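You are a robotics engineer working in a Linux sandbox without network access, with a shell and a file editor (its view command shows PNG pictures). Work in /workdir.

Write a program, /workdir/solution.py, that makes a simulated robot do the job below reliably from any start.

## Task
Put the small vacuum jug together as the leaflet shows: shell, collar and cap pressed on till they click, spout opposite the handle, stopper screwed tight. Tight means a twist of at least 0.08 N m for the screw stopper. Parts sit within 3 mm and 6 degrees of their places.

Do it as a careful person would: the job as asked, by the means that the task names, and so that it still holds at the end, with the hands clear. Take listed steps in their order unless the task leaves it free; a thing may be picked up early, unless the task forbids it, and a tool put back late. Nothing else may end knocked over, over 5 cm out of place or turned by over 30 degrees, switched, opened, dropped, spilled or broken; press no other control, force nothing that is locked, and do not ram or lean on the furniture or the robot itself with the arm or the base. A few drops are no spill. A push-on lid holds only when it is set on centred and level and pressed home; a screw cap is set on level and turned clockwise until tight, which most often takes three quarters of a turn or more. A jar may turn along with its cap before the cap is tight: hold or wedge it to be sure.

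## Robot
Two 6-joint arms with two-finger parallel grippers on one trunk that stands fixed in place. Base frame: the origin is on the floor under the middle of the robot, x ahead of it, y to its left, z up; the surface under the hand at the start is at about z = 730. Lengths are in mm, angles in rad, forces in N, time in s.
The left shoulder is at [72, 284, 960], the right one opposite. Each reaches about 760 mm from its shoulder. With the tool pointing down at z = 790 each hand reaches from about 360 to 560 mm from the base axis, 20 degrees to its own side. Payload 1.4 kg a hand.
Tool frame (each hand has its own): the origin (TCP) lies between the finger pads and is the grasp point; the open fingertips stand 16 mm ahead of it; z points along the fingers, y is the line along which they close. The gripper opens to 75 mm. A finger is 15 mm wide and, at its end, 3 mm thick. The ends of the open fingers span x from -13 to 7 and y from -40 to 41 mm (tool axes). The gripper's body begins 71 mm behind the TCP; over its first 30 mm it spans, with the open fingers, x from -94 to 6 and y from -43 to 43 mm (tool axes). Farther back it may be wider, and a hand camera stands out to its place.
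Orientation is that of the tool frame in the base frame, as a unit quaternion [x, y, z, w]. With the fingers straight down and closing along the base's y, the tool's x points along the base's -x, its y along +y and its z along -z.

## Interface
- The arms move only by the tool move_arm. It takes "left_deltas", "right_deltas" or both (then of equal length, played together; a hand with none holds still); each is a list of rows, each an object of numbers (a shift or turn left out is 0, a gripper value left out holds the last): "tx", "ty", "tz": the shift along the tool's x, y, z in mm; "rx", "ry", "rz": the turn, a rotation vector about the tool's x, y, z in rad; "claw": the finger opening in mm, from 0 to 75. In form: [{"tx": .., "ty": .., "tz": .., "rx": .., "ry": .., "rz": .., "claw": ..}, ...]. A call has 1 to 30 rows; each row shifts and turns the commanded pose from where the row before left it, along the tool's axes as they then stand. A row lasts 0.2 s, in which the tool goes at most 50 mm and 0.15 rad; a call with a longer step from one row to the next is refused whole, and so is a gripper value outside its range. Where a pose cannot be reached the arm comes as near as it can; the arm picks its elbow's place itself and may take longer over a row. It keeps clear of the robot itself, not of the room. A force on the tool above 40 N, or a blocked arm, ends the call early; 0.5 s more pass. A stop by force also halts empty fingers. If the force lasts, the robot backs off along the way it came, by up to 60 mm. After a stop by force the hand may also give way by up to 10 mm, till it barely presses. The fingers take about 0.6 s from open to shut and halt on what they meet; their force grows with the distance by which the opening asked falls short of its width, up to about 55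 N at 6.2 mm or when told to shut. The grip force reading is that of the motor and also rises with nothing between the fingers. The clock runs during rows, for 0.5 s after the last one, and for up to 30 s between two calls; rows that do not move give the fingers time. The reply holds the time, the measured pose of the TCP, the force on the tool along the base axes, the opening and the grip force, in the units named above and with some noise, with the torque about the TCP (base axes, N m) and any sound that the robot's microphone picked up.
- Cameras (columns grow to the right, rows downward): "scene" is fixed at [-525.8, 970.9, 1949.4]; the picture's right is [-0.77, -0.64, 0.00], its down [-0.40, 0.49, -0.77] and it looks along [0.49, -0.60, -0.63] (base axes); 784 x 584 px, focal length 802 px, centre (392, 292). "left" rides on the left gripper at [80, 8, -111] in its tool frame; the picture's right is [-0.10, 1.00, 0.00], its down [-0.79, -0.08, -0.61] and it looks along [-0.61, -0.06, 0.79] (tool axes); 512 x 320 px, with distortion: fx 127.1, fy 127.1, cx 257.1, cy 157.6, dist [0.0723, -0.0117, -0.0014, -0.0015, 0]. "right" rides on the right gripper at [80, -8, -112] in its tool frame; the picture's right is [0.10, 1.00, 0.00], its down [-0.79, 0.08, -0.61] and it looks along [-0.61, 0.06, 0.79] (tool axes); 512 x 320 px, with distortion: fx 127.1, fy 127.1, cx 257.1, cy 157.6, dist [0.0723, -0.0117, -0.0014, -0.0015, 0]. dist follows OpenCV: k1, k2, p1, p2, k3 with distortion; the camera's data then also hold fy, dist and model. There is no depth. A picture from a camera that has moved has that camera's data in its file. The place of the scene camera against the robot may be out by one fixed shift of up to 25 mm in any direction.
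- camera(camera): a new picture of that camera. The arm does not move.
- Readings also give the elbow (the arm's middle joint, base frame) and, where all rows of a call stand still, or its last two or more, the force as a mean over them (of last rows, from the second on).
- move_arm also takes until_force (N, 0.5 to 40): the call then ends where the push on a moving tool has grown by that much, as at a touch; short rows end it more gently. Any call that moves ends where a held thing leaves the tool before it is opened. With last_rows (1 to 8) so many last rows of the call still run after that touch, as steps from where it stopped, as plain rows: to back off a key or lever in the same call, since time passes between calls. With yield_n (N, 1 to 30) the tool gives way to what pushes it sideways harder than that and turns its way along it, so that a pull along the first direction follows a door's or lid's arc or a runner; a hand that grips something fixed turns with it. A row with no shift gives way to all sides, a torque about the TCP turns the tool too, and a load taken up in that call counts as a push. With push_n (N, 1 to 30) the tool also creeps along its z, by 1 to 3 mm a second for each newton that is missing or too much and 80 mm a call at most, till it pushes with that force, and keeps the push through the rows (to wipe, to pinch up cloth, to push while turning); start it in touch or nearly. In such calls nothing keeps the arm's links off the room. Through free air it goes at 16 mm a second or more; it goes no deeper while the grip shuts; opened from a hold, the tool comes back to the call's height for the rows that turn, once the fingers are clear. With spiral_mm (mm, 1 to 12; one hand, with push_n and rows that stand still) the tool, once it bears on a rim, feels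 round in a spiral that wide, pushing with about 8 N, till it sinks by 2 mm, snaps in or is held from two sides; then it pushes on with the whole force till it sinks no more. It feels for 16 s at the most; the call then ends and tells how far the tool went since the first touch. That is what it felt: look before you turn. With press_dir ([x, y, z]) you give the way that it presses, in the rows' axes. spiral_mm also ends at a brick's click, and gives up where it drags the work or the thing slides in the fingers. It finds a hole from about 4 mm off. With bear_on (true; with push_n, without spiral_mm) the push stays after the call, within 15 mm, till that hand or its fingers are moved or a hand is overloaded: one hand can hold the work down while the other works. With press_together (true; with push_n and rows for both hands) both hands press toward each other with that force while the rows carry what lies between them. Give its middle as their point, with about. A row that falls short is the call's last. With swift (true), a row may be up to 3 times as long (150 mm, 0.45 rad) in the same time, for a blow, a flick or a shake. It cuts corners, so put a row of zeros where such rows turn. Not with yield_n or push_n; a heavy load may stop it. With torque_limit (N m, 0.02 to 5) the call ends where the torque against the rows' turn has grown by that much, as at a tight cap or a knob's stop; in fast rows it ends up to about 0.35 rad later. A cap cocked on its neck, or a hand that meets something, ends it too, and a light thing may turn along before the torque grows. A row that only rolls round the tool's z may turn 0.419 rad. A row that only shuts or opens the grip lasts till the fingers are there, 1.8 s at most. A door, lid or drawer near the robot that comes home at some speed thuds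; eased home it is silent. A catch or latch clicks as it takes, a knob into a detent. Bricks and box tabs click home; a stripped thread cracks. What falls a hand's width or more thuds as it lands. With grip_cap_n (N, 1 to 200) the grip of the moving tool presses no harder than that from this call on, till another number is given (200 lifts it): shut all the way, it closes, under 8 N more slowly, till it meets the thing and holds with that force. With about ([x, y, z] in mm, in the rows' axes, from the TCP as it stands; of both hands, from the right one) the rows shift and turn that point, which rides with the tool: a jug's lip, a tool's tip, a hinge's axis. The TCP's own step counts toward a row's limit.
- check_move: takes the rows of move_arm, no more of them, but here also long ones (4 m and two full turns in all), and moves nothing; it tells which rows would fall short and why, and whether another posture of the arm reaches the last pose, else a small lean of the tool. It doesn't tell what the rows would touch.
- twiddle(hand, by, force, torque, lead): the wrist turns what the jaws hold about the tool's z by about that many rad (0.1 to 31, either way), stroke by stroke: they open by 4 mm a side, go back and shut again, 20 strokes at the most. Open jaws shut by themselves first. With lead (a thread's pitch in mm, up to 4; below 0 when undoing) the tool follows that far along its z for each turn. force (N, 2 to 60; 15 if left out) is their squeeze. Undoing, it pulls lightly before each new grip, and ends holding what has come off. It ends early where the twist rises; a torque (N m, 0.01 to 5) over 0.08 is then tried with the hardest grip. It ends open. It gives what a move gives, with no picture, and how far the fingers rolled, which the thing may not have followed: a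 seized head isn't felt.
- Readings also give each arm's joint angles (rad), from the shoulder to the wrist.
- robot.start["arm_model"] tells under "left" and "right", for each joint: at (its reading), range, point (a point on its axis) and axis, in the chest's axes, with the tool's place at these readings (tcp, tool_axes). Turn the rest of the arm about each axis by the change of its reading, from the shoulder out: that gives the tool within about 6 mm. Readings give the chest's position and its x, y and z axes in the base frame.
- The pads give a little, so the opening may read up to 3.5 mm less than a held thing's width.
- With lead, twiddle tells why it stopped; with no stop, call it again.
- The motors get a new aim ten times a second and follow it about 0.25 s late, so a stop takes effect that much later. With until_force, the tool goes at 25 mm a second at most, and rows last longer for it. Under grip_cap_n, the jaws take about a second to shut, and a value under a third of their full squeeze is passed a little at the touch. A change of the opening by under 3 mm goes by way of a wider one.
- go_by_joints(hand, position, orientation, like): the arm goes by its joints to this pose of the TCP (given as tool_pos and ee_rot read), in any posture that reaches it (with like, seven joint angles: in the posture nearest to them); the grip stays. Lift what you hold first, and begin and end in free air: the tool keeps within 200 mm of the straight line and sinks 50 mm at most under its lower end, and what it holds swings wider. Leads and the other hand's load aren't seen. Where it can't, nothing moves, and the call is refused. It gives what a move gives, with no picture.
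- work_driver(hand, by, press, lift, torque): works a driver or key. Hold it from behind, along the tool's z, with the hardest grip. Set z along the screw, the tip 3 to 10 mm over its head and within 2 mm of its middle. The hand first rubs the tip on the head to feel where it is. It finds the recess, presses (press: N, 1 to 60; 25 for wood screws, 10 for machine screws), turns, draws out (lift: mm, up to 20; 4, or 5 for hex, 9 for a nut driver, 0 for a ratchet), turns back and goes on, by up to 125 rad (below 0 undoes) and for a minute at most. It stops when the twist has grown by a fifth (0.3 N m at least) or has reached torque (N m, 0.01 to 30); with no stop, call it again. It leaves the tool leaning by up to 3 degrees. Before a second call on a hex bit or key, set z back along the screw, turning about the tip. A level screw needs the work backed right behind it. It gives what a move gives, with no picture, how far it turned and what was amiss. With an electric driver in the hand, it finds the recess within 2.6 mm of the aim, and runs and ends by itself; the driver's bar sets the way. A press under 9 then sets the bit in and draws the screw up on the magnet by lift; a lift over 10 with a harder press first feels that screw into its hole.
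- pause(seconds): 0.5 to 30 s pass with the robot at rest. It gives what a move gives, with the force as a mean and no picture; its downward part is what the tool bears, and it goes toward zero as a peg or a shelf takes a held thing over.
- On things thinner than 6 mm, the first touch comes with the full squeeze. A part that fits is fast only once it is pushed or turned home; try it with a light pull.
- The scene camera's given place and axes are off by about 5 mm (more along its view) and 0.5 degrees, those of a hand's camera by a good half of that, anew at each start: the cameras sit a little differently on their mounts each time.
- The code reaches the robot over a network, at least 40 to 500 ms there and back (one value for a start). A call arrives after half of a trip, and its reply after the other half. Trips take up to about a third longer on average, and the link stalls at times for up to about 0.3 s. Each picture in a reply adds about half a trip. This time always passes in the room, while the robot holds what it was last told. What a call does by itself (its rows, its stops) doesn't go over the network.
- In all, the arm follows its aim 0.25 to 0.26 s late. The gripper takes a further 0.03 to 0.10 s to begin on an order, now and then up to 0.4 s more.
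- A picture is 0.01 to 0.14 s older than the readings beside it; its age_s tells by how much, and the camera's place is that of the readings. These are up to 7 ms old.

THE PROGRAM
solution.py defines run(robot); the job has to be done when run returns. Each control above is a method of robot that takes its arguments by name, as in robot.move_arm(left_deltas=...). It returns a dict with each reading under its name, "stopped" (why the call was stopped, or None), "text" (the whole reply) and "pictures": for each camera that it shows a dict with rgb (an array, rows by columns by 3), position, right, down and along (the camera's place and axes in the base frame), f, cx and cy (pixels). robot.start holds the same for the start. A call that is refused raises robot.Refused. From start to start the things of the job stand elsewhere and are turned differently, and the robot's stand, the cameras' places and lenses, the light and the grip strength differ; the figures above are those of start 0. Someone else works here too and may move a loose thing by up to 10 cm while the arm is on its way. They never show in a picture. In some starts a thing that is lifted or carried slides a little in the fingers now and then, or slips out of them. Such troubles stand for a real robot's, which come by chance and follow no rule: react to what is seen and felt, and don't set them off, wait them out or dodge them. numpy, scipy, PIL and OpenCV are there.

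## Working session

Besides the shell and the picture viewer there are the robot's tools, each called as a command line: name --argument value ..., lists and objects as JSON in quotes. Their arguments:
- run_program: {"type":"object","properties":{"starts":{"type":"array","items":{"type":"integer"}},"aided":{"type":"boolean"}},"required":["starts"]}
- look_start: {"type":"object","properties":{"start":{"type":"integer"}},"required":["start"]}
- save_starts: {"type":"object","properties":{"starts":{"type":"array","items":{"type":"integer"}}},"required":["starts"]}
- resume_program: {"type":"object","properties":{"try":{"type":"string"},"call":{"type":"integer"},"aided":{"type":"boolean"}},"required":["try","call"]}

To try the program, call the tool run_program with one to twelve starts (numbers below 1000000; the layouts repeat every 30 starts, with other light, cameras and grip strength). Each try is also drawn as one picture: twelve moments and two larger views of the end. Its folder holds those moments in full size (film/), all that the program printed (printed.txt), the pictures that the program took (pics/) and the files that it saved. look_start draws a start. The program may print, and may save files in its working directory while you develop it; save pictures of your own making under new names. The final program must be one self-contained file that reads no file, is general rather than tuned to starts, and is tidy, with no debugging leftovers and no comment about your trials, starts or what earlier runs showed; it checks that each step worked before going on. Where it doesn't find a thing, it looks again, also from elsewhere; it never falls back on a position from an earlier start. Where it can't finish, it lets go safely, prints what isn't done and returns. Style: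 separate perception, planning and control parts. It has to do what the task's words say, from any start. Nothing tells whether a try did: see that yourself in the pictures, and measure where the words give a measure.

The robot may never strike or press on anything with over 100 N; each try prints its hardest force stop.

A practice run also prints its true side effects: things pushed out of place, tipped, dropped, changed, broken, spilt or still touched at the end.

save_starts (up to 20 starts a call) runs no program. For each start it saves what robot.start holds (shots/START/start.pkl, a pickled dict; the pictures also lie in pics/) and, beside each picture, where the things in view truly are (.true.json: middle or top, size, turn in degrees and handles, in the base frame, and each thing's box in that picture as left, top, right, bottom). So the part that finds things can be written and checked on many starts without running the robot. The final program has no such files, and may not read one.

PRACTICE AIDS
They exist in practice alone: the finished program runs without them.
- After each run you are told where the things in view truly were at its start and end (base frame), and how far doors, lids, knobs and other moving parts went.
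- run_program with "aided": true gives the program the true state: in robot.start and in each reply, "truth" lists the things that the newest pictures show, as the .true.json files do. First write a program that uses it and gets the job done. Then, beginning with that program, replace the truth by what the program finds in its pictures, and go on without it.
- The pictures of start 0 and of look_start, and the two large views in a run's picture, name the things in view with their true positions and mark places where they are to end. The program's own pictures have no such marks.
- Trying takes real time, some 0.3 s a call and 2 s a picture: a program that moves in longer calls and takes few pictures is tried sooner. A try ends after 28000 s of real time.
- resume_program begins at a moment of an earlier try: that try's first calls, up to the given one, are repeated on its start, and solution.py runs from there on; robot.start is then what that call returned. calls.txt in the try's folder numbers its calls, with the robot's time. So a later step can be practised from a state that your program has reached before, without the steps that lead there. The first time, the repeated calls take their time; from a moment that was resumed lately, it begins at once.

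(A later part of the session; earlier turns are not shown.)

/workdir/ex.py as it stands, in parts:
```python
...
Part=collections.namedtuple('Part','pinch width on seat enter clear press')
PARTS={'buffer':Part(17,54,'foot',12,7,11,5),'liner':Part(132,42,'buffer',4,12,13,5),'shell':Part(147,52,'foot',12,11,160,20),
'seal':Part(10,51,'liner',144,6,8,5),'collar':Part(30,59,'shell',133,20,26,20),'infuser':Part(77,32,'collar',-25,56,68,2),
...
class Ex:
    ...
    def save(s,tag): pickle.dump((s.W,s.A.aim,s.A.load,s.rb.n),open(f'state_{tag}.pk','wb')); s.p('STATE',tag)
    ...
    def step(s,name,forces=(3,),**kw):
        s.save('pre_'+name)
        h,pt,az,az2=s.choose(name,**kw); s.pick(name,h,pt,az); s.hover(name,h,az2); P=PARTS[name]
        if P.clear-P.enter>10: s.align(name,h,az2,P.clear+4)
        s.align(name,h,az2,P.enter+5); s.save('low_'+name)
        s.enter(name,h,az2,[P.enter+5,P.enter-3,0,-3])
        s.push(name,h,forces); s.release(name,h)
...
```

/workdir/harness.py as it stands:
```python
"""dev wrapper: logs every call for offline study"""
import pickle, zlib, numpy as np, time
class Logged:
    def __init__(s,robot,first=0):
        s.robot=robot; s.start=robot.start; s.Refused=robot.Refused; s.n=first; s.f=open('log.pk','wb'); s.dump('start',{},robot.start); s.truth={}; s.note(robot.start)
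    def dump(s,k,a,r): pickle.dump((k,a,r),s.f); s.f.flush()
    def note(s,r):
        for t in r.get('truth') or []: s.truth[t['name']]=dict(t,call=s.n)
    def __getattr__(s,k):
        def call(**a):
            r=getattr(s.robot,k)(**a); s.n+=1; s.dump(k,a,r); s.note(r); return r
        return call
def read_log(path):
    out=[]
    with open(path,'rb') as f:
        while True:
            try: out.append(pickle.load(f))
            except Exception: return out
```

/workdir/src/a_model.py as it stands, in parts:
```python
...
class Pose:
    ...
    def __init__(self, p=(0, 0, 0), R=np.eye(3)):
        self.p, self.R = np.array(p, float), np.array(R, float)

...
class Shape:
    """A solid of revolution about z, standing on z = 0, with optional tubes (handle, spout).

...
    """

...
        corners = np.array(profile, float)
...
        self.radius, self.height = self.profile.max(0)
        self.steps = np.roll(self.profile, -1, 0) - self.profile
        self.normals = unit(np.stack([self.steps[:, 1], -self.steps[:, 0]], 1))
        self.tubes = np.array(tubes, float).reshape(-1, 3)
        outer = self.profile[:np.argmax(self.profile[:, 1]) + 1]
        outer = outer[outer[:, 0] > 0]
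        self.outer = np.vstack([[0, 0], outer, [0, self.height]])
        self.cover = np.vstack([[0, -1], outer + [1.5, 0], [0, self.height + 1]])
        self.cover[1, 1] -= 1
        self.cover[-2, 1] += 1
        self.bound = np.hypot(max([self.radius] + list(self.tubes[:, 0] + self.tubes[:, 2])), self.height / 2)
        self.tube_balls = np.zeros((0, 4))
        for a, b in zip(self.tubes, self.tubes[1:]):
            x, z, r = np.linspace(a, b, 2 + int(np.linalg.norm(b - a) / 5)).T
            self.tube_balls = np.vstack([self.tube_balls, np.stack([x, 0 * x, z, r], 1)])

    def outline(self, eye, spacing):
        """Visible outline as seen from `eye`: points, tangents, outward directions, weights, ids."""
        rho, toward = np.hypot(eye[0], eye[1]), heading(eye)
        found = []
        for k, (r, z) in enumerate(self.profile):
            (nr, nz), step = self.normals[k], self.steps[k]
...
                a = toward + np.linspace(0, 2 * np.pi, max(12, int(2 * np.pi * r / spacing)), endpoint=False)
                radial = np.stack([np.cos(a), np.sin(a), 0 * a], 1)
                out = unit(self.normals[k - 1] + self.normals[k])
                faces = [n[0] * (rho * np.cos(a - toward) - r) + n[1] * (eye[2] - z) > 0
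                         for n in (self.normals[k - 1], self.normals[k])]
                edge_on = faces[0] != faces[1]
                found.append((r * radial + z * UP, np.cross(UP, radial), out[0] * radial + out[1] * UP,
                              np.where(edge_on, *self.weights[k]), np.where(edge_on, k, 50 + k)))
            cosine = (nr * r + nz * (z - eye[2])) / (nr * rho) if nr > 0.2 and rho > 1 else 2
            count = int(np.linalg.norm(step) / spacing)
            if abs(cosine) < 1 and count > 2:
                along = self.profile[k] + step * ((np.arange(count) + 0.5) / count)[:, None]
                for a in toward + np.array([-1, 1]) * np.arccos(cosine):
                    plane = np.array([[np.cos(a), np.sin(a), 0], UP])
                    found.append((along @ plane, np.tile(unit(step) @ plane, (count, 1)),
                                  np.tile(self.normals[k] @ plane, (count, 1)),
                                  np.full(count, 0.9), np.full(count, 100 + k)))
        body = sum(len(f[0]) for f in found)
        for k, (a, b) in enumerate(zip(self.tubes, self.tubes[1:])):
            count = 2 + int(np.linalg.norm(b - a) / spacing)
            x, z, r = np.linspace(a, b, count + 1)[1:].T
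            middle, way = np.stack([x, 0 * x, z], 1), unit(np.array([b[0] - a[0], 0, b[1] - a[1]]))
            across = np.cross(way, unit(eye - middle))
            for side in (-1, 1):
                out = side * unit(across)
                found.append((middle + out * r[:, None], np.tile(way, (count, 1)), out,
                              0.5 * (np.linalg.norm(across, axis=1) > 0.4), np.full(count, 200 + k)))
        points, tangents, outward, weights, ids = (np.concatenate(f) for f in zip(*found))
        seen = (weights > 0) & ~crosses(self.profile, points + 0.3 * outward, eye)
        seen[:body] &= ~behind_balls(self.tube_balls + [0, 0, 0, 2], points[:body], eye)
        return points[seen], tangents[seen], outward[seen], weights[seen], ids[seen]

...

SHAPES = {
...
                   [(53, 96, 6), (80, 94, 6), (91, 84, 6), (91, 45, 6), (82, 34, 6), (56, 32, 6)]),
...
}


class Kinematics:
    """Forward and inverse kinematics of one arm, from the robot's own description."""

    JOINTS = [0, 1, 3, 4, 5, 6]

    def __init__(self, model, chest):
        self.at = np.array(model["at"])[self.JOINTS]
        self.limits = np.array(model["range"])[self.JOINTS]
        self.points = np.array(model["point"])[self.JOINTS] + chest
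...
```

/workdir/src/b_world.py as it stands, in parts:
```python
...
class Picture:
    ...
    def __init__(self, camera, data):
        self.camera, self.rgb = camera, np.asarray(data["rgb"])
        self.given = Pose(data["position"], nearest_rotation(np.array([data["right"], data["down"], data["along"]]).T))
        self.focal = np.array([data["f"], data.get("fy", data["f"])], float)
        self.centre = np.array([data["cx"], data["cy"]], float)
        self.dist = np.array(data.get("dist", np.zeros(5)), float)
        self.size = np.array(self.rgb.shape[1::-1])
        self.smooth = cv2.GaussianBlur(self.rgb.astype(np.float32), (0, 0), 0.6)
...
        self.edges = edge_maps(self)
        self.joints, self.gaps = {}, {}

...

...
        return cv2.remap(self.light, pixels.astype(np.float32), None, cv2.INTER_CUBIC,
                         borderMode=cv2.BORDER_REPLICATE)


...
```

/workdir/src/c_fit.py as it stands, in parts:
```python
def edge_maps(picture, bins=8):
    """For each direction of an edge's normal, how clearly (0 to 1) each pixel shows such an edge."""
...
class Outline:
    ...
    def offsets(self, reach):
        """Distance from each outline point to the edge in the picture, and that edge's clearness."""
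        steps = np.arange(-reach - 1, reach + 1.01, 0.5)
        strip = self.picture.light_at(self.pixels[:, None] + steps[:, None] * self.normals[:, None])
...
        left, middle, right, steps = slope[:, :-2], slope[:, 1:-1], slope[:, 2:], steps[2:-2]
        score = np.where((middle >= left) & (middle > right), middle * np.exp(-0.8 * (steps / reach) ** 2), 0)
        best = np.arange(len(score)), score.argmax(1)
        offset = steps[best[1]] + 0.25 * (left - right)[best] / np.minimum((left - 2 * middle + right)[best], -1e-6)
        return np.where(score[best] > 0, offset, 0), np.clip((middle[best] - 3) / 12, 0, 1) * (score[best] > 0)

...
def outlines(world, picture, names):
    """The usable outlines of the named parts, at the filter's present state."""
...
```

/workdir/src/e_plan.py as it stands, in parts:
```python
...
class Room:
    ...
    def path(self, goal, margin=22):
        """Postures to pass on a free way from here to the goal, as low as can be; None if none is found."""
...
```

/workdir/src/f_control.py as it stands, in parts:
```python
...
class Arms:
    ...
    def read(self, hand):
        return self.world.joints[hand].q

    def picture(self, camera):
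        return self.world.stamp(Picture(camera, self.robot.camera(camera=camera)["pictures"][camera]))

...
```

```bash
cd /workdir; python - <<'EOF'
s=open('/workdir/src/a_model.py').read()
a=s.index("SHAPES = {"); b=s.index("class Kinematics")
s=s[:a]+'''SHAPES = {
    "foot": Shape([(0, 0, 0, 0), (54, 0, 1, 1), (54, 12, 1, 0.5), (49, 12, 0, 0), (49, 19, 0, 0), (47.6, 22.8, 0.7, 0),
                   (46, 23, 0.4, 0.7), (46, 12, 0, 0), (31, 12, 0, 0), (31, 19, 0.2, 0), (28, 19, 0.1, 0.2),
                   (28, 12, 0, 0), (0, 12, 0, 0)]),
    "buffer": Shape([(20.6, 0, 0.5, 0), (27, 0.3, 1, 0.8), (27, 15.6, 1, 0.4), (20.6, 16, 0.6, 0.8)]),
    "liner": Shape([(0, 0, 0, 0), (19, 0, 0.5, 0), (19, 10, 0, 0), (32, 13, 0, 0), (40, 22, 0.8, 0), (40, 90.4, 0.8, 0),
                    (21.2, 118.3, 0.3, 0.2), (21, 150, 0.9, 0.4), (17.3, 150, 0.7, 0.8), (17.3, 100, 0, 0), (0, 100, 0, 0)]),
    "shell": Shape([(50.5, 0, 0, 0), (53.5, 0, 1, 0.7), (47.8, 96.4, 0.9, 0), (28, 131, 0, 0), (29.6, 131.5, 0.6, 0.3),
                    (29.6, 133.5, 0.8, 0.4), (25.8, 134, 0, 0), (25.8, 148, 0.9, 0.5), (22.5, 148, 0.9, 0.6),
                    (22.5, 130, 0.2, 0), (45, 96, 0, 0)],
                   [(53, 96, 6), (80, 94, 6), (91, 84, 6), (91, 45, 6), (82, 34, 6), (56, 32, 6)]),
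    "seal": Shape([(22, 0, 0.4, 0), (25.4, 0, 0.7, 0.8), (25.5, 10, 1, 1), (17, 10, 1, 1), (17.2, 6, 0.7, 0), (22, 6, 0, 0)]),
    "collar": Shape([(27, 0, 0, 0), (29.5, 0, 1, 0.6), (29.6, 41, 1, 0.6), (22.5, 41, 0.4, 0.6), (22.5, 29, 0, 0),
                     (17.3, 29, 0.5, 0.5), (17.3, 20, 0, 0), (27, 20, 0, 0)], [(31, 34, 7), (44, 38, 3)]),
    "infuser": Shape([(0, 0, 0, 0), (15.7, 0, 0.8, 0.3), (15.8, 54, 0, 0), (20.4, 54, 0.7, 0.4), (20.5, 56, 0.7, 0.6),
                      (16, 56, 0, 0), (16, 80, 0.7, 0.2), (13.3, 80, 0.9, 0.8), (13.3, 2, 0, 0), (0, 2, 0, 0)]),
    "stopper": Shape([(0, 0, 0, 0), (21, 0, 0.7, 0.2), (21, 8, 0, 0), (27, 8, 0.9, 0.9), (27, 25.5, 0.8, 0),
                      (25.8, 27, 1, 0.4), (0, 27, 0, 0)]),
    "cap": Shape([(0, 0, 0, 0), (30, 0, 0.8, 0.6), (30, 10.8, 1, 0.8), (20, 15, 0.7, 0.4), (0, 15, 0, 0)]),
}


'''+s[b:]
s=s.replace('''    The profile runs anticlockwise through (radius, height, weight) corners; the weight says
    how well that rim can be located in a picture. `sides` is the same for the side outlines.
''','''    The profile runs anticlockwise through corners (radius, height, edge, crease); the last two
    say how well that rim shows where it is the part's edge, and where it lies within the part.
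''')
s=s.replace("def __init__(self, profile, sides, tubes=()):","def __init__(self, profile, tubes=()):")
s=s.replace("self.profile, self.weights, self.sides = corners[:, :2], corners[:, 2], sides","self.profile, self.weights = corners[:, :2], corners[:, 2:]")
s=s.replace("if self.weights[k]:","if self.weights[k].any():")
s=s.replace("self.weights[k] * np.where(edge_on, 1, 0.6)","np.where(edge_on, *self.weights[k])")
s=s.replace("np.full(count, self.sides)","np.full(count, 0.9)")
s=s.replace("0.8 * (np.linalg.norm(across, axis=1) > 0.4)","0.5 * (np.linalg.norm(across, axis=1) > 0.4)")
open('/workdir/src/a_model.py','w').write(s)
s=open('/workdir/src/b_world.py').read()
s=s.replace("""        self.edges = edge_maps(self)
""","""        self.light = cv2.GaussianBlur((self.rgb.astype(np.float32) / 255) ** 2.2, (0, 0), 0.6)
        self.edges = edge_maps(self)
""")
s=s.replace("""    def colours(self, pixels):
        return cv2.remap(self.smooth,""","""    def light_at(self, pixels):
        return cv2.remap(self.light,""")
open('/workdir/src/b_world.py','w').write(s)
s=open('/workdir/src/c_fit.py').read()
s=s.replace("self.picture.colours(","self.picture.light_at(")
s=s.replace("""        slope = np.linalg.norm(strip[:, 2:] - strip[:, :-2], axis=2)
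""","""        gain = 116 * np.maximum(strip.mean(1, keepdims=True), 0.004) ** -0.545
        slope = np.linalg.norm((strip[:, 2:] - strip[:, :-2]) * gain, axis=2)
""")
s=s.replace("np.clip((middle[best] - 4) / 16, 0, 1)","np.clip((middle[best] - 3) / 12, 0, 1)")
open('/workdir/src/c_fit.py','w').write(s)
s=open('/workdir/ex.py').read()
s=s.replace("'liner':Part(132,42,'buffer',3,13,13,5),'shell':Part(143,","'liner':Part(132,42,'buffer',4,12,13,5),'shell':Part(147,")
open('/workdir/ex.py','w').write(s)
EOF
python t5.py 1 | cut -c1-260
cat > solution.py <<'EOF'
import sys; sys.path.insert(0,'/workdir')
from ex import *
def run(robot):
    e=Ex(robot,'/workdir/runs/013_start27/state_pre_shell.pk')
    e.step('shell',(3,8,14,20,28)); e.step('seal',(3,8)); e.save('end')
EOF
```

```text
foot bias -0.13 | (53.9,0.1 0.79/0.80)s0.81 (54.1,11.9 0.93/0.39) (48.9,12.0 -/-)s0.31 (48.9,19.0 -/-) (46.7,22.8 0.81/-) (46.0,23.0 0.37/0.67) (31.0,12.0 -/-)s0.18 (31.1,18.7 0.29/-) (28.1,19.1 0.16/0.33) []
buffer bias -0.08 | (20.7,0.2 0.51/-) (27.1,0.4 0.68/0.64)s0.65 (27.0,15.6 0.69/0.46) (21.0,15.9 0.54/0.55) []
liner bias -0.06 | (19.0,-0.0 0.29/-) (19.0,10.0 -/-)s0.27 (32.2,12.8 -/-)s0.31 (39.9,22.3 0.55/-)s0.58 (40.0,90.6 0.53/-)s0.41 (21.5,118.5 0.33/0.30)s0.50 (21.1,149.9 0.55/0.43) (17.4,150.1 0.61/0.60) []
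shell bias 0.02 | (53.7,-0.0 0.59/0.50)s0.72 (47.4,96.8 0.67/-)s0.51 (28.1,131.0 -/-) (29.3,131.8 0.34/0.30) (29.4,133.6 0.58/0.53) (25.6,134.0 -/-)s0.54 (25.6,148.1 0.62/0.51) (22.5,148.2 0.66/0.49) (22.7,130.0 0.37/-) [(200, '0.34', np.float64(0.1)), (201, '
seal bias -0.03 | (22.2,0.3 0.22/-) (25.2,-0.4 0.45/0.61)s0.60 (25.3,10.0 0.89/0.93) (17.2,10.0 0.94/0.92) (17.9,5.9 0.58/-) []
collar bias -0.07 | (29.4,-0.1 0.88/0.63)s0.82 (29.6,40.9 0.81/0.51) (22.8,41.3 0.40/0.49) (17.1,28.9 0.57/0.50) [(200, '0.36', np.float64(0.3))]
infuser bias -0.10 | (15.8,0.0 0.63/0.41)s0.66 (16.1,54.0 -/-) (20.1,54.2 0.57/0.49) (20.5,56.4 0.60/0.56) (16.1,56.0 -/-)s0.50 (15.8,79.9 0.48/0.33) (13.5,79.8 0.76/0.77) []
stopper bias -0.05 | (20.9,-0.1 0.29/0.20) (21.0,8.0 -/-) (27.0,8.2 0.53/0.84)s0.91 (27.1,25.4 0.95/-) (26.0,26.9 0.83/0.54) []
cap bias 0.07 | (30.0,-0.2 0.59/0.57)s0.42 (29.8,10.9 0.80/0.60)s0.42 (20.0,14.6 0.54/0.41) []
```

resume_program --try "013_start27" --call 72 --aided true

```text
start 27: the program ran to its end; ended at 368 s after 81 calls; force stops 1, the hardest at 40 N; side effects: none; picture: runs/015_start27/film.png
truly, at the start (base frame, mm): jug foot middle [325.0, 32.0, 741.0], turned 15.0 degrees; buffer ring middle [335.0, 171.0, 738.0], turned -8.0 degrees; silvered liner middle [391.0, 277.0, 805.0], turned -17.0 degrees; sealing ring middle [335.0, -180.0, 735.0], turned 74.0 degrees; tea infuser middle [536.0, -153.0, 770.0], turned 15.0 degrees; steel shell middle [321.0, 440.0, 804.0], turned 123.0 degrees; pouring collar middle [485.0, 31.0, 750.0], turned -70.0 degrees; screw stopper middle [470.0, 147.0, 743.0], turned 59.0 degrees; steel cap middle [248.0, -330.0, 737.0], turned 24.0 degrees
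truly, at the end (base frame, mm): jug foot middle [325.0, 32.0, 741.0], turned 15.0 degrees; silvered liner middle [427.0, 91.0, 769.0], turned -10.0 degrees; sealing ring middle [327.0, 32.0, 895.0], turned 102.0 degrees; tea infuser middle [536.0, -153.0, 770.0], turned 15.0 degrees; steel shell middle [309.0, 16.0, 816.0], turned 44.0 degrees; pouring collar middle [492.0, 30.0, 750.0], turned -70.0 degrees; screw stopper middle [482.0, 147.0, 743.0], turned 58.0 degrees; steel cap middle [248.0, -330.0, 737.0], turned 24.0 degrees; leaflet middle [714.0, 15.0, 863.0], turned -98.0 degrees
```

```bash
cd /workdir; head -3 runs/013_start27/calls.txt; sed -n '88,92p' runs/013_start27/calls.txt; ls runs | tail -2; cat runs/015*/out.txt | cut -c1-200
```

```text
1 5.2 s move_arm
2 10.8 s move_arm
3 11.1 s camera
88 217.2 s move_arm
89 217.6 s camera
90 218.4 s camera
91 220.8 s move_arm
92 227.2 s move_arm
014_start9
015_start27
[90] STATE pre_shell
[90] choose shell left 29.999999999999996 33.26038322263227 -45.46581248311062
[93]   above pinch [298.64 462.88 867.18] F [0.0, 1.0, 2.5] gap 75.0 0.0 None []
[94]  look left 
[97]   down pinch [312.39 465.89 887.26] F [-1.5, -0.4, -0.6] gap 75.0 0.0 None []
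[98]  look left 
[100]   settled True 2 pinch [307.69 462.46 878.39] F [0.5, 0.4, 1.2] gap 75.0 0.0 None []
[100]    want [308.16 462.3  877.28]
[101]   shut pinch [307.66 462.53 878.34] F [0.1, 0.4, 0.3] gap 50.6 27.8 None []
[101]    rel [-1.21 -0.16 10.35]
[102]   lifted pinch [302.86 459.34 900.09] F [-0.8, 1.3, -5.3] gap 50.6 26.8 None []
[103]  look left shel 0.66/1.0 stop 0.00/0.4
[103]    rel [-1.68  0.2  10.75]
[103]    shell est mid [300.91 458.2  826.46] z0 752.5 tilt 2.1 | true [313.0, 435.0, 825.0] [750.0, 901.0] 2 123.0 @ 103
[105]   hover pinch [ 320.16   33.59 1053.14] F [-4.0, 3.8, -6.1] gap 50.6 27.2 None []
[106]    observer [-150.63 -150.57   89.6 ]
[107]  look left shel 0.70/1.0 stop 0.00/0.6
[108]  look right foot 0.69/0.5 line 0.00/0.8 shel 0.69/0.7
[108]    off [ -8.39   6.62 164.17] lean [ 1.17 -1.61]
[108]    shell est mid [317.87  35.19 979.9 ] z0 905.9 tilt 2.1 | true [304.0, 20.0, 979.0] [903.0, 1055.0] 2 44.0 @ 108
[108]    foot est mid [324.66  31.51 741.25] z0 729.8 tilt 0.3 | true [325.0, 32.0, 741.0] [730.0, 753.0] 0 15.0 @ 108
[109]    line off [ -7.34   8.51 154.14] lean [ 1.29 -2.16]
[112]    settled True 3 off [  0.27  -0.21 163.02] lean [ 0.02 -0.15]
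[113]  look left shel 0.70/1.0 stop 0.15/0.5
[114]  look right foot 0.71/0.5 line 0.00/0.9 shel 0.83/0.7
[114]    off [  0.11  -0.12 163.24] lean [ 0.09 -0.08]
[114]    shell est mid [325.82  31.95 978.98] z0 905.0 tilt 0.3 | true [312.0, 16.0, 978.0] [904.0, 1053.0] 0 45.0 @ 114
[114]    foot est mid [324.66  31.49 741.24] z0 729.7 tilt 0.3 | true [325.0, 32.0, 741.0] [730.0, 753.0] 0 15.0 @ 114
[115]    settled True 1 off [  0.39  -0.39 163.08] lean [ 0.03 -0.08]
[117]    line off [-0.8   2.28 17.82] lean [ 0.22 -0.35]
[118]    settled True 1 off [ 0.32  0.18 16.98] lean [ 0.06 -0.15]
[119]  look left foot 0.00/0.1 shel 0.75/1.0 coll 0.30/1.0 stop 0.00/1.0
[120]  look right foot 0.59/0.3 shel 0.68/0.9
[120]    off [-0.1   0.69 16.49] lean [ 0.18 -0.25]
[120]    shell est mid [325.07  32.11 832.23] z0 758.2 tilt 0.4 | true [310.0, 17.0, 832.0] [757.0, 906.0] 0 44.0 @ 120
[120]    foot est mid [324.67  31.48 741.24] z0 729.7 tilt 0.3 | true [325.0, 32.0, 741.0] [730.0, 753.0] 0 15.0 @ 120
[121]    settled True 1 off [ 0.79  0.08 15.98] lean [-0.03 -0.11]
[121] STATE low_shell
[122]   enter 8.0 pinch [325.15  32.2  900.34] F [1.4, -0.7, -0.6] gap 50.6 26.5 None []
[122]    off [ 0.71 -0.23 10.6 ] lean [-0.14  0.2 ]
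[123]   enter 0.0 pinch [325.16  32.38 891.53] F [0.1, -1.0, -1.1] gap 50.6 26.9 None []
[123]    off [0.56 0.16 1.79] lean [-0.05  0.13]
[124]   enter -3.0 pinch [325.45  31.17 891.21] F [0.0, -0.3, 0.1] gap 50.6 27.7 None []
[124]    off [ 1.45 -2.02  1.48] lean [-0.38  0.49]
[125]   push 3 pinch [324.43  31.45 890.85] F [-0.2, 0.4, 0.7] gap 50.6 27.5 None []
[125]    off [ 0.58 -1.3   1.11] lean [-0.41  0.4 ]
[126]   push 8 pinch [324.03  32.44 889.09] F [1.0, -0.7, 5.9] gap 50.6 26.9 None []
[126]    off [ 0.18  0.44 -0.65] lean [-0.32  0.13]
[127]   push 14 pinch [323.27  33.31 888.32] F [-0.9, 0.7, 8.9] gap 50.6 27.3 None []
[127]    off [-0.06  1.55 -1.42] lean [-0.45  0.09]
[128]   push 20 pinch [322.54  33.98 886.13] F [0.6, -0.8, 16.1] gap 50.6 27.3 None []
[128]    off [-1.64  4.07 -3.61] lean [-0.06 -0.57]
[129]   push 28 pinch [320.44  37.51 879.01] F [1.1, -1.4, 19.9] gap 50.6 27.6 None []
[129]    off [ -4.18  10.27 -10.69] lean [ 0.42 -1.47]
[130]   relaxed pinch [325.19  31.79 886.75] F [-0.4, -0.9, 1.7] gap 50.6 27.2 None []
[131]   open pinch [325.53  31.63 887.09] F [1.6, -3.1, 0.3] gap 65.4 0.0 None []
[134]  look left line 0.24/0.3 shel 0.67/0.7 coll 0.29/1.0 stop 0.00/0.4
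[135]  look right line 0.47/0.3 shel 0.60/0.8
[135]    off [-0.41 -0.15  1.01] lean [-0.2  -0.08]
[135]    shell est mid [324.35  31.27 816.75] z0 742.7 tilt 0.0 | true [309.0, 16.0, 816.0] [742.0, 890.0] 0 44.0 @ 135
[135]    foot est mid [324.66  31.47 741.24] z0 729.7 tilt 0.3 | true [325.0, 32.0, 741.0] [730.0, 753.0] 0 15.0 @ 135
[135]    foot est mid [324.66  31.47 741.24] z0 729.7 tilt 0.3 | true [325.0, 32.0, 741.0] [730.0, 753.0] 0 15.0 @ 135
[135] STATE pre_seal
[135] choose seal right 0.0 23.267871201193227 51.33314575924525
[137]   above pinch [ 334.72 -180.27  774.2 ] F [-4.9, -1.4, 0.6] gap 75.0 0.0 None []
[138]  look right foot 0.76/0.2 infu 0.00/0.1 shel 0.63/0.6 stop 0.00/0.6
[140]   down pinch [ 333.46 -181.61  742.76] F [0.7, 0.0, -1.2] gap 75.0 0.0 None []
[141]  look right foot 0.78/0.2 shel 0.70/0.5 stop 0.00/0.9
[143]   settled True 2 pinch [ 335.43 -181.38  740.55] F [0.2, 0.0, -0.3] gap 75.0 0.1 None []
[143]    want [ 334.93 -181.71  739.84]
[144]   shut pinch [ 335.51 -181.51  740.56] F [-0.9, -0.1, 0.6] gap 49.9 26.4 None []
[144]    rel [-0.37  0.05  9.72]
[145]   lifted pinch [ 335.83 -181.73  767.75] F [-0.9, 1.1, -2.3] gap 49.9 26.7 None []
[146]  look right foot 0.76/0.2 seal 0.85/1.0 shel 0.68/0.6 stop 0.00/0.9
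[146]    rel [ 0.19 -0.03  9.14]
[146]    seal est mid [ 333.76 -182.9   762.7 ] z0 757.7 tilt 0.1 | true [335.0, -181.0, 762.0] [757.0, 768.0] 0 74.0 @ 146
[148]   hover pinch [323.6   31.5  913.01] F [2.7, 3.1, -0.3] gap 49.9 26.4 None []
[149]    observer [-139.29  142.17   58.19]
[150]  look right seal 0.83/1.0 shel 0.72/0.7
[151]  look left foot 0.89/0.2 line 0.00/0.2 seal 0.71/0.7 shel 0.74/0.9 coll 0.00/0.9
[151]    off [-2.16 -0.56 15.1 ] lean [-0.61  1.2 ]
[151]    seal est mid [323.    31.96 906.95] z0 902.0 tilt 0.6 | true [323.0, 33.0, 906.0] [900.0, 912.0] 1 102.0 @ 151
[151]    liner est mid [325.21  31.27 817.85] z0 742.9 tilt 0.7 | true [427.0, 91.0, 769.0] [714.0, 825.0] 90 -10.0 @ 151
[152]    line off [-0.04 -2.23  4.77] lean [-0.39  0.99]
[156]    settled True 4 off [-0.1   0.5  11.15] lean [ 0.09 -0.1 ]
[157]  look right seal 0.81/1.0 shel 0.75/0.7 stop 0.00/0.4
[158]  look left foot 0.90/0.2 seal 0.72/0.7 shel 0.76/0.9 coll 0.26/0.9
[158]    off [-1.21  1.45 11.88] lean [ 0.35 -0.55]
[158]    seal est mid [325.18  32.13 903.72] z0 898.7 tilt 1.4 | true [325.0, 33.0, 903.0] [897.0, 909.0] 1 103.0 @ 158
[158]    liner est mid [325.23  31.28 817.83] z0 742.8 tilt 0.7 | true [427.0, 91.0, 769.0] [714.0, 825.0] 90 -10.0 @ 158
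[160]    settled True 2 off [-0.13 -0.41 11.83] lean [0.02 0.04]
[160] STATE low_seal
[161]   enter 3.0 pinch [325.65  31.46 902.66] F [-0.2, -0.6, -0.1] gap 49.9 26.0 None []
[161]    off [-0.29  0.99  4.95] lean [ 0.01 -0.13]
[162]   enter 0.0 pinch [326.13  31.89 901.65] F [4.7, 5.8, 5.2] gap 49.9 26.8 None []
[162]    off [-0.41  1.69  3.93] lean [ 0.08 -0.56]
[163]   enter -3.0 pinch [325.76  31.71 901.27] F [-0.4, -0.6, 1.9] gap 49.9 27.4 None []
[163]    off [-0.47  1.33  3.56] lean [ 0.22 -0.83]
[164]   push 3 pinch [326.43  32.29 901.16] F [-0.6, -0.2, 0.5] gap 49.9 27.1 None []
[164]    off [-0.62  2.27  3.43] lean [ 0.3  -1.17]
[165]   push 8 pinch [326.35  32.55 900.25] F [2.2, 1.8, 6.6] gap 49.9 26.7 None []
[165]    off [-0.88  2.3   2.52] lean [ 0.29 -0.98]
[166]   relaxed pinch [326.64  32.76 901.61] F [1.6, 2.0, 0.9] gap 49.9 26.3 None []
[167]   open pinch [326.88  32.61 901.62] F [0.5, 1.1, 1.3] gap 65.0 0.2 None []
[170]  look right seal 0.87/0.9 shel 0.74/0.7 stop 0.00/1.0
[171]  look left foot 0.88/0.2 seal 0.84/0.8 shel 0.74/0.8 coll 0.00/0.9
[171]    off [0.07 2.29 3.9 ] lean [-0.65  0.09]
[171]    seal est mid [326.66  31.64 895.74] z0 890.7 tilt 0.7 | true [327.0, 32.0, 895.0] [890.0, 901.0] 0 102.0 @ 171
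[171]    liner est mid [325.24  31.26 817.82] z0 742.8 tilt 0.7 | true [427.0, 91.0, 769.0] [714.0, 825.0] 90 -10.0 @ 171
[171]    foot est mid [324.74  31.46 741.26] z0 729.8 tilt 0.3 | true [325.0, 32.0, 741.0] [730.0, 753.0] 0 15.0 @ 171
[171] STATE end
```

```bash
cd /workdir; python - <<'EOF'
import sys; sys.path.insert(0,'/workdir')
from harness import read_log
L=read_log('/workdir/runs/015_start27/log.pk')
import re
ks=set()
for i,(k,a,r) in enumerate(L):
    for l in r['text'].split('\n'):
        if not re.match(r'(left_|right_|time|chest|left joints|right joints)',l) and k!='camera': print(i+90,l[:200])
EOF
sed -i "s/e.step('shell',(3,8,14,20,28)); e.step('seal',(3,8))/e.step('shell',(3,8,12,16,20)); e.step('seal',(3,8)); e.step('collar',(3,8,12,16,20))/" solution.py
```

```text
95 stops so far: 1, the hardest at 40 N
95 stopped in row 3 (left hand): the force on the tool passed its limit at 40 N (the readings are from after the stop); the commanded pose is now the measured one
96 stops so far: 1, the hardest at 40 N
97 stops so far: 1, the hardest at 40 N
99 stops so far: 1, the hardest at 40 N
100 stops so far: 1, the hardest at 40 N
101 stops so far: 1, the hardest at 40 N
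102 stops so far: 1, the hardest at 40 N
104 stops so far: 1, the hardest at 40 N
105 stops so far: 1, the hardest at 40 N
106 stops so far: 1, the hardest at 40 N
109 stops so far: 1, the hardest at 40 N
110 stops so far: 1, the hardest at 40 N
111 stops so far: 1, the hardest at 40 N
112 stops so far: 1, the hardest at 40 N
115 stops so far: 1, the hardest at 40 N
116 stops so far: 1, the hardest at 40 N
117 stops so far: 1, the hardest at 40 N
118 stops so far: 1, the hardest at 40 N
121 stops so far: 1, the hardest at 40 N
122 stops so far: 1, the hardest at 40 N
123 stops so far: 1, the hardest at 40 N
124 stops so far: 1, the hardest at 40 N
125 stops so far: 1, the hardest at 40 N
126 heard: snap
126 stops so far: 1, the hardest at 40 N
127 stops so far: 1, the hardest at 40 N
128 stops so far: 1, the hardest at 40 N
129 stops so far: 1, the hardest at 40 N
130 stops so far: 1, the hardest at 40 N
131 stops so far: 1, the hardest at 40 N
132 stops so far: 1, the hardest at 40 N
133 stops so far: 1, the hardest at 40 N
136 stops so far: 1, the hardest at 40 N
137 stops so far: 1, the hardest at 40 N
139 stops so far: 1, the hardest at 40 N
140 stops so far: 1, the hardest at 40 N
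142 stops so far: 1, the hardest at 40 N
143 stops so far: 1, the hardest at 40 N
144 stops so far: 1, the hardest at 40 N
145 stops so far: 1, the hardest at 40 N
147 stops so far: 1, the hardest at 40 N
148 stops so far: 1, the hardest at 40 N
149 stops so far: 1, the hardest at 40 N
152 stops so far: 1, the hardest at 40 N
153 stops so far: 1, the hardest at 40 N
154 stops so far: 1, the hardest at 40 N
155 stops so far: 1, the hardest at 40 N
156 stops so far: 1, the hardest at 40 N
159 stops so far: 1, the hardest at 40 N
160 stops so far: 1, the hardest at 40 N
161 stops so far: 1, the hardest at 40 N
162 stops so far: 1, the hardest at 40 N
163 stops so far: 1, the hardest at 40 N
164 stops so far: 1, the hardest at 40 N
165 stops so far: 1, the hardest at 40 N
166 stops so far: 1, the hardest at 40 N
167 stops so far: 1, the hardest at 40 N
168 stops so far: 1, the hardest at 40 N
169 stops so far: 1, the hardest at 40 N
```

resume_program --try "013_start27" --call 90 --aided true

```text
start 27: the program ran to its end; ended at 548 s after 136 calls; force stops 0; side effects: none; picture: runs/016_start27/film.png
truly, at the start (base frame, mm): jug foot middle [325.0, 32.0, 741.0], turned 15.0 degrees; buffer ring middle [335.0, 171.0, 738.0], turned -8.0 degrees; silvered liner middle [391.0, 277.0, 805.0], turned -17.0 degrees; sealing ring middle [335.0, -180.0, 735.0], turned 74.0 degrees; tea infuser middle [536.0, -153.0, 770.0], turned 15.0 degrees; steel shell middle [321.0, 440.0, 804.0], turned 123.0 degrees; pouring collar middle [485.0, 31.0, 750.0], turned -70.0 degrees; screw stopper middle [470.0, 147.0, 743.0], turned 59.0 degrees; steel cap middle [248.0, -330.0, 737.0], turned 24.0 degrees
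truly, at the end (base frame, mm): jug foot middle [326.0, 30.0, 741.0], turned 15.0 degrees; buffer ring middle [326.0, 30.0, 750.0], turned -32.0 degrees; silvered liner middle [326.0, 30.0, 821.0], turned -65.0 degrees; sealing ring middle [335.0, -180.0, 735.0], turned 74.0 degrees; tea infuser middle [536.0, -153.0, 770.0], turned 15.0 degrees; steel shell middle [310.0, 13.0, 839.0], turned 37.0 degrees; pouring collar middle [332.0, 38.0, 920.0], turned 37.0 degrees; screw stopper middle [470.0, 147.0, 743.0], turned 59.0 degrees; steel cap middle [248.0, -330.0, 737.0], turned 24.0 degrees; leaflet middle [714.0, 15.0, 863.0], turned -98.0 degrees
```

```bash
cd /workdir; grep -v "look\|foot est\|above\|down\|want\|line off\|relaxed" runs/016*/out.txt | cut -c1-170
```

```text
[90] STATE pre_shell
[90] choose shell left 29.999999999999996 33.26038322263227 -45.46581248311062
[98]   settled True 2 pinch [308.36 462.55 877.6 ] F [-0.6, 0.7, 0.3] gap 75.0 0.0 None []
[99]   shut pinch [308.47 462.54 877.6 ] F [-0.7, -1.1, 1.0] gap 50.6 26.4 None []
[99]    rel [-1.01  0.29  9.41]
[100]   lifted pinch [304.11 459.84 900.36] F [-0.7, 0.5, -5.8] gap 50.6 26.4 None []
[101]    rel [-1.59  0.26  9.45]
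[101]    shell est mid [301.56 458.26 827.22] z0 753.3 tilt 2.1 | true [314.0, 436.0, 826.0] [751.0, 902.0] 2 123.0 @ 101
[103]   hover pinch [ 318.61   33.51 1055.11] F [-2.7, 3.5, -5.9] gap 50.6 26.5 None []
[104]    observer [-150.99 -149.86   86.7 ]
[106]    off [ -9.4    7.35 167.38] lean [ 0.91 -1.64]
[106]    shell est mid [316.39  35.32 983.14] z0 909.2 tilt 1.9 | true [301.0, 20.0, 982.0] [906.0, 1058.0] 2 44.0 @ 106
[112]    settled False 5 off [  1.56  -1.82 166.31] lean [-0.26  0.21]
[114]    off [  1.82  -1.63 166.45] lean [-0.28  0.3 ]
[114]    shell est mid [327.38  31.4  982.22] z0 908.2 tilt 0.4 | true [312.0, 16.0, 981.0] [906.0, 1056.0] 1 45.0 @ 114
[116]    settled True 2 off [  0.47  -0.42 163.73] lean [-0.01 -0.06]
[123]    settled False 5 off [ 6.73 -9.46 22.89] lean [-1.06  1.36]
[125]    off [  6.83 -10.16  23.51] lean [-1.05  1.54]
[125]    shell est mid [332.67  25.47 839.23] z0 765.3 tilt 1.8 | true [317.0, 10.0, 839.0] [762.0, 915.0] 2 45.0 @ 125
[130]    settled False 5 off [ 2.74 -5.07 21.14] lean [-0.55  0.92]
[130] STATE low_shell
[131]   enter 8.0 pinch [331.37  25.99 908.68] F [-2.4, 1.9, 12.9] gap 50.6 26.7 None []
[131]    off [  7.06 -12.75  20.6 ] lean [-1.16  2.14]
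[132]   enter 0.0 pinch [337.04  20.88 908.48] F [-2.6, 2.1, 14.9] gap 50.6 26.4 None []
[132]    off [ 14.   -24.51  20.79] lean [-2.31  4.19]
[133]   enter -3.0 pinch [340.56  17.3  908.77] F [-0.8, 1.8, 14.6] gap 50.6 26.2 None []
[133]    off [ 18.03 -31.67  21.38] lean [-2.97  5.26]
[134]   push 3 pinch [341.74  16.57 908.97] F [-2.5, 2.0, 11.0] gap 50.6 26.8 None []
[134]    off [ 19.29 -33.72  21.69] lean [-3.1   5.66]
[135]   push 8 pinch [340.93  17.07 907.55] F [-1.0, 1.4, 15.7] gap 50.6 26.5 None []
[135]    off [ 18.68 -32.46  20.23] lean [-3.11  5.44]
[136]   push 12 pinch [341.13  17.36 904.21] F [0.5, 1.8, 19.4] gap 50.6 26.3 None []
[136]    off [ 18.32 -30.4   16.69] lean [-2.85  4.72]
[137]   push 16 pinch [338.21  20.83 900.58] F [-0.6, 0.9, 20.8] gap 50.6 26.3 None []
[137]    off [ 15.73 -24.56  12.89] lean [-2.55  4.07]
[138]   push 20 pinch [337.65  21.65 899.93] F [1.6, 0.3, 25.8] gap 50.6 26.1 None []
[138]    off [ 14.91 -22.48  12.15] lean [-2.35  3.62]
[140]   open pinch [344.36  16.89 906.67] F [-0.1, 1.1, 10.7] gap 65.8 0.2 None []
[144]    off [ 18.44 -28.11  21.14] lean [-5.26  7.95]
[144]    shell est mid [341.11  17.67 835.86] z0 762.9 tilt 9.5 | true [311.0, 13.0, 839.0] [759.0, 919.0] 5 38.0 @ 144
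[144] STATE pre_seal
[144] choose seal left 20.0 -40.308444463499335 -45.422154493633855
[157]   settled False 5 pinch [ 377.46 -237.16  742.5 ] F [-4.9, 8.9, 0.8] gap 74.6 0.1 None []
[158]   shut pinch [ 383.88 -244.39  747.24] F [-1.3, -0.2, 1.7] gap 0.0 42.5 None []
[158]    rel [ 62.57  21.78 -34.43]
[159]   lifted pinch [ 405.07 -268.04  768.82] F [1.5, -2.6, -2.2] gap 0.0 42.6 None []
[160]    rel [ 62.57  21.78 -34.43]
[160]    seal est mid [ 355.87 -208.86  744.67] z0 739.7 tilt 8.6 | true [335.0, -180.0, 735.0] [730.0, 740.0] 0 74.0 @ 160
[162]   hover pinch [401.09 -58.45 935.31] F [0.3, -1.0, 2.1] gap 0.0 42.3 None []
[163]    observer [-131.28 -133.45   99.59]
[165]    off [41.9  14.29 19.3 ] lean [-8.65 -2.4 ]
[165]    seal est mid [360.19   5.89 912.2 ] z0 907.3 tilt 8.9 | true [335.0, -180.0, 735.0] [730.0, 740.0] 0 74.0 @ 165
[165]    liner est mid [325.48  32.27 819.01] z0 744.0 tilt 0.8 | true [327.0, 30.0, 821.0] [746.0, 896.0] 0 -65.0 @ 165
[171]    settled True 5 off [ 0.17 -0.05 11.63] lean [-0.12 -0.03]
[173]    off [-0.04 -0.09 13.11] lean [-1.14 -1.86]
[173]    seal est mid [324.57  31.25 906.11] z0 901.1 tilt 2.7 | true [335.0, -180.0, 735.0] [730.0, 740.0] 0 74.0 @ 173
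[173]    liner est mid [325.47  32.27 819.02] z0 744.0 tilt 0.8 | true [327.0, 30.0, 821.0] [746.0, 896.0] 0 -65.0 @ 173
[178]    settled False 5 off [-0.91  0.04 11.33] lean [0.09 0.06]
[178] STATE low_seal
[179]   enter 3.0 pinch [364.61 -38.02 909.49] F [0.1, 0.0, 1.1] gap 0.0 42.3 None []
[179]    off [0.71 0.89 6.84] lean [-0.28 -0.03]
[180]   enter 0.0 pinch [363.13 -36.87 903.31] F [-1.2, 0.4, -0.5] gap 0.0 42.5 None []
[180]    off [-1.15  0.25  1.14] lean [0.08 0.05]
[181]   enter -3.0 pinch [364.62 -38.05 902.65] F [0.0, -0.8, 0.6] gap 0.0 42.4 None []
[181]    off [0.73 0.6  0.11] lean [-0.18  0.06]
[182]   push 3 pinch [363.87 -36.17 897.77] F [-0.3, 0.9, -0.7] gap 0.0 41.6 None []
[182]    off [-1.36  1.06 -3.91] lean [0.47 0.32]
[183]   push 8 pinch [356.48 -28.46 877.99] F [1.5, -0.3, 1.1] gap 0.0 42.3 None []
[183]    off [-12.53  -0.94 -19.17] lean [3.84 1.07]
[185]   open pinch [357.   -28.11 877.96] F [0.5, -0.5, -0.3] gap 65.0 0.1 None []
[189]    off [-12.46  -0.54 -19.18] lean [3.86 1.1 ]
[189]    seal est mid [317.62  41.28 873.87] z0 868.9 tilt 4.2 | true [335.0, -180.0, 735.0] [730.0, 740.0] 0 74.0 @ 189
[189]    liner est mid [325.43  32.28 819.01] z0 744.0 tilt 0.8 | true [327.0, 30.0, 821.0] [746.0, 896.0] 0 -65.0 @ 189
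[189] STATE pre_collar
[189] choose collar left 10.0 -91.77595138998255 13.170263096255917
[197]   settled True 2 pinch [482.21  39.46 759.05] F [0.7, 0.1, -0.9] gap 74.9 0.0 None []
[198]   shut pinch [482.14  39.56 758.93] F [0.4, -1.1, 0.2] gap 58.6 26.8 None []
[198]    rel [-2.03  0.2   8.2 ]
[199]   lifted pinch [479.31  41.72 779.14] F [0.5, 0.4, -3.2] gap 58.6 27.1 None []
[200]    rel [-2.21  0.16  8.5 ]
[200]    collar est mid [477.92  41.7  770.51] z0 750.0 tilt 1.1 | true [480.0, 33.0, 770.0] [749.0, 792.0] 1 -70.0 @ 200
[201]   hover pinch [325.09  32.32 961.92] F [2.5, -1.4, 0.2] gap 58.6 27.3 None []
[202]    observer [ -41.81 -190.06   69.14]
[204]    off [-1.69  0.79 38.1 ] lean [-0.06  1.39]
[204]    collar est mid [327.49  32.83 952.58] z0 932.3 tilt 8.3 | true [335.0, 38.0, 952.0] [927.0, 977.0] 8 37.0 @ 204
[204]    shell est mid [339.78  19.06 836.43] z0 763.5 tilt 9.7 | true [311.0, 13.0, 839.0] [759.0, 919.0] 5 38.0 @ 204
[208]    settled True 3 off [ 0.49  0.49 25.16] lean [-0.02 -0.04]
[210]    off [ 0.73  0.82 25.68] lean [0.02 0.03]
[210]    collar est mid [326.69  30.37 940.38] z0 920.2 tilt 9.7 | true [334.0, 36.0, 940.0] [914.0, 966.0] 10 38.0 @ 210
[210]    shell est mid [339.67  19.24 836.59] z0 763.7 tilt 9.8 | true [311.0, 13.0, 839.0] [759.0, 919.0] 5 38.0 @ 210
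[212]    settled True 2 off [-0.    0.13 25.8 ] lean [ 0.08 -0.12]
[212] STATE low_collar
[213]   enter 17.0 pinch [324.27  31.48 944.4 ] F [-0.8, 1.6, 0.1] gap 58.6 26.9 None []
[213]    off [ 0.42 -0.54 20.91] lean [-0.06  0.13]
[214]   enter 0.0 pinch [325.56  30.65 942.96] F [0.5, 0.5, 10.5] gap 58.6 27.0 None []
[214]    off [-0.01  1.21 19.25] lean [ 0.04 -0.87]
[215]   enter -3.0 pinch [326.07  30.69 943.37] F [-2.5, 3.1, 9.2] gap 58.6 26.9 None []
[215]    off [-0.5   1.87 19.61] lean [ 0.17 -1.41]
[216]   push 3 pinch [325.55  31.15 943.65] F [0.7, -0.7, 2.3] gap 58.6 26.6 None []
[216]    off [-0.41  1.16 20.  ] lean [ 0.15 -1.27]
[217]   push 8 pinch [325.08  31.86 943.05] F [1.1, -0.1, 8.3] gap 58.6 27.0 None []
[217]    off [-0.57  0.03 19.54] lean [ 0.24 -0.89]
[218]   push 12 pinch [323.23  36.04 941.94] F [0.0, -0.4, 12.1] gap 58.6 26.9 None []
[218]    off [-2.16 -4.82 19.17] lean [ 0.56 -0.14]
[219]   push 16 pinch [320.85  39.11 941.  ] F [-1.6, 0.9, 15.2] gap 58.6 27.0 None []
[219]    off [-2.5  -9.19 18.89] lean [0.68 0.6 ]
[220]   push 20 pinch [321.2   38.68 939.02] F [-0.3, 0.9, 18.2] gap 58.7 27.8 None []
[220]    off [-2.45 -8.98 16.85] lean [0.68 0.62]
[222]   open pinch [323.31  36.97 941.05] F [-1.9, 2.2, -1.7] gap 72.6 0.0 None []
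[226]    off [ 0.63 -7.02  7.53] lean [3.07 2.26]
[226]    collar est mid [323.43  32.7  921.05] z0 900.8 tilt 8.4 | true [332.0, 38.0, 920.0] [896.0, 943.0] 5 37.0 @ 226
[226]    shell est mid [339.57  19.28 836.39] z0 763.5 tilt 9.7 | true [310.0, 13.0, 839.0] [759.0, 919.0] 5 37.0 @ 226
[226] STATE end
```

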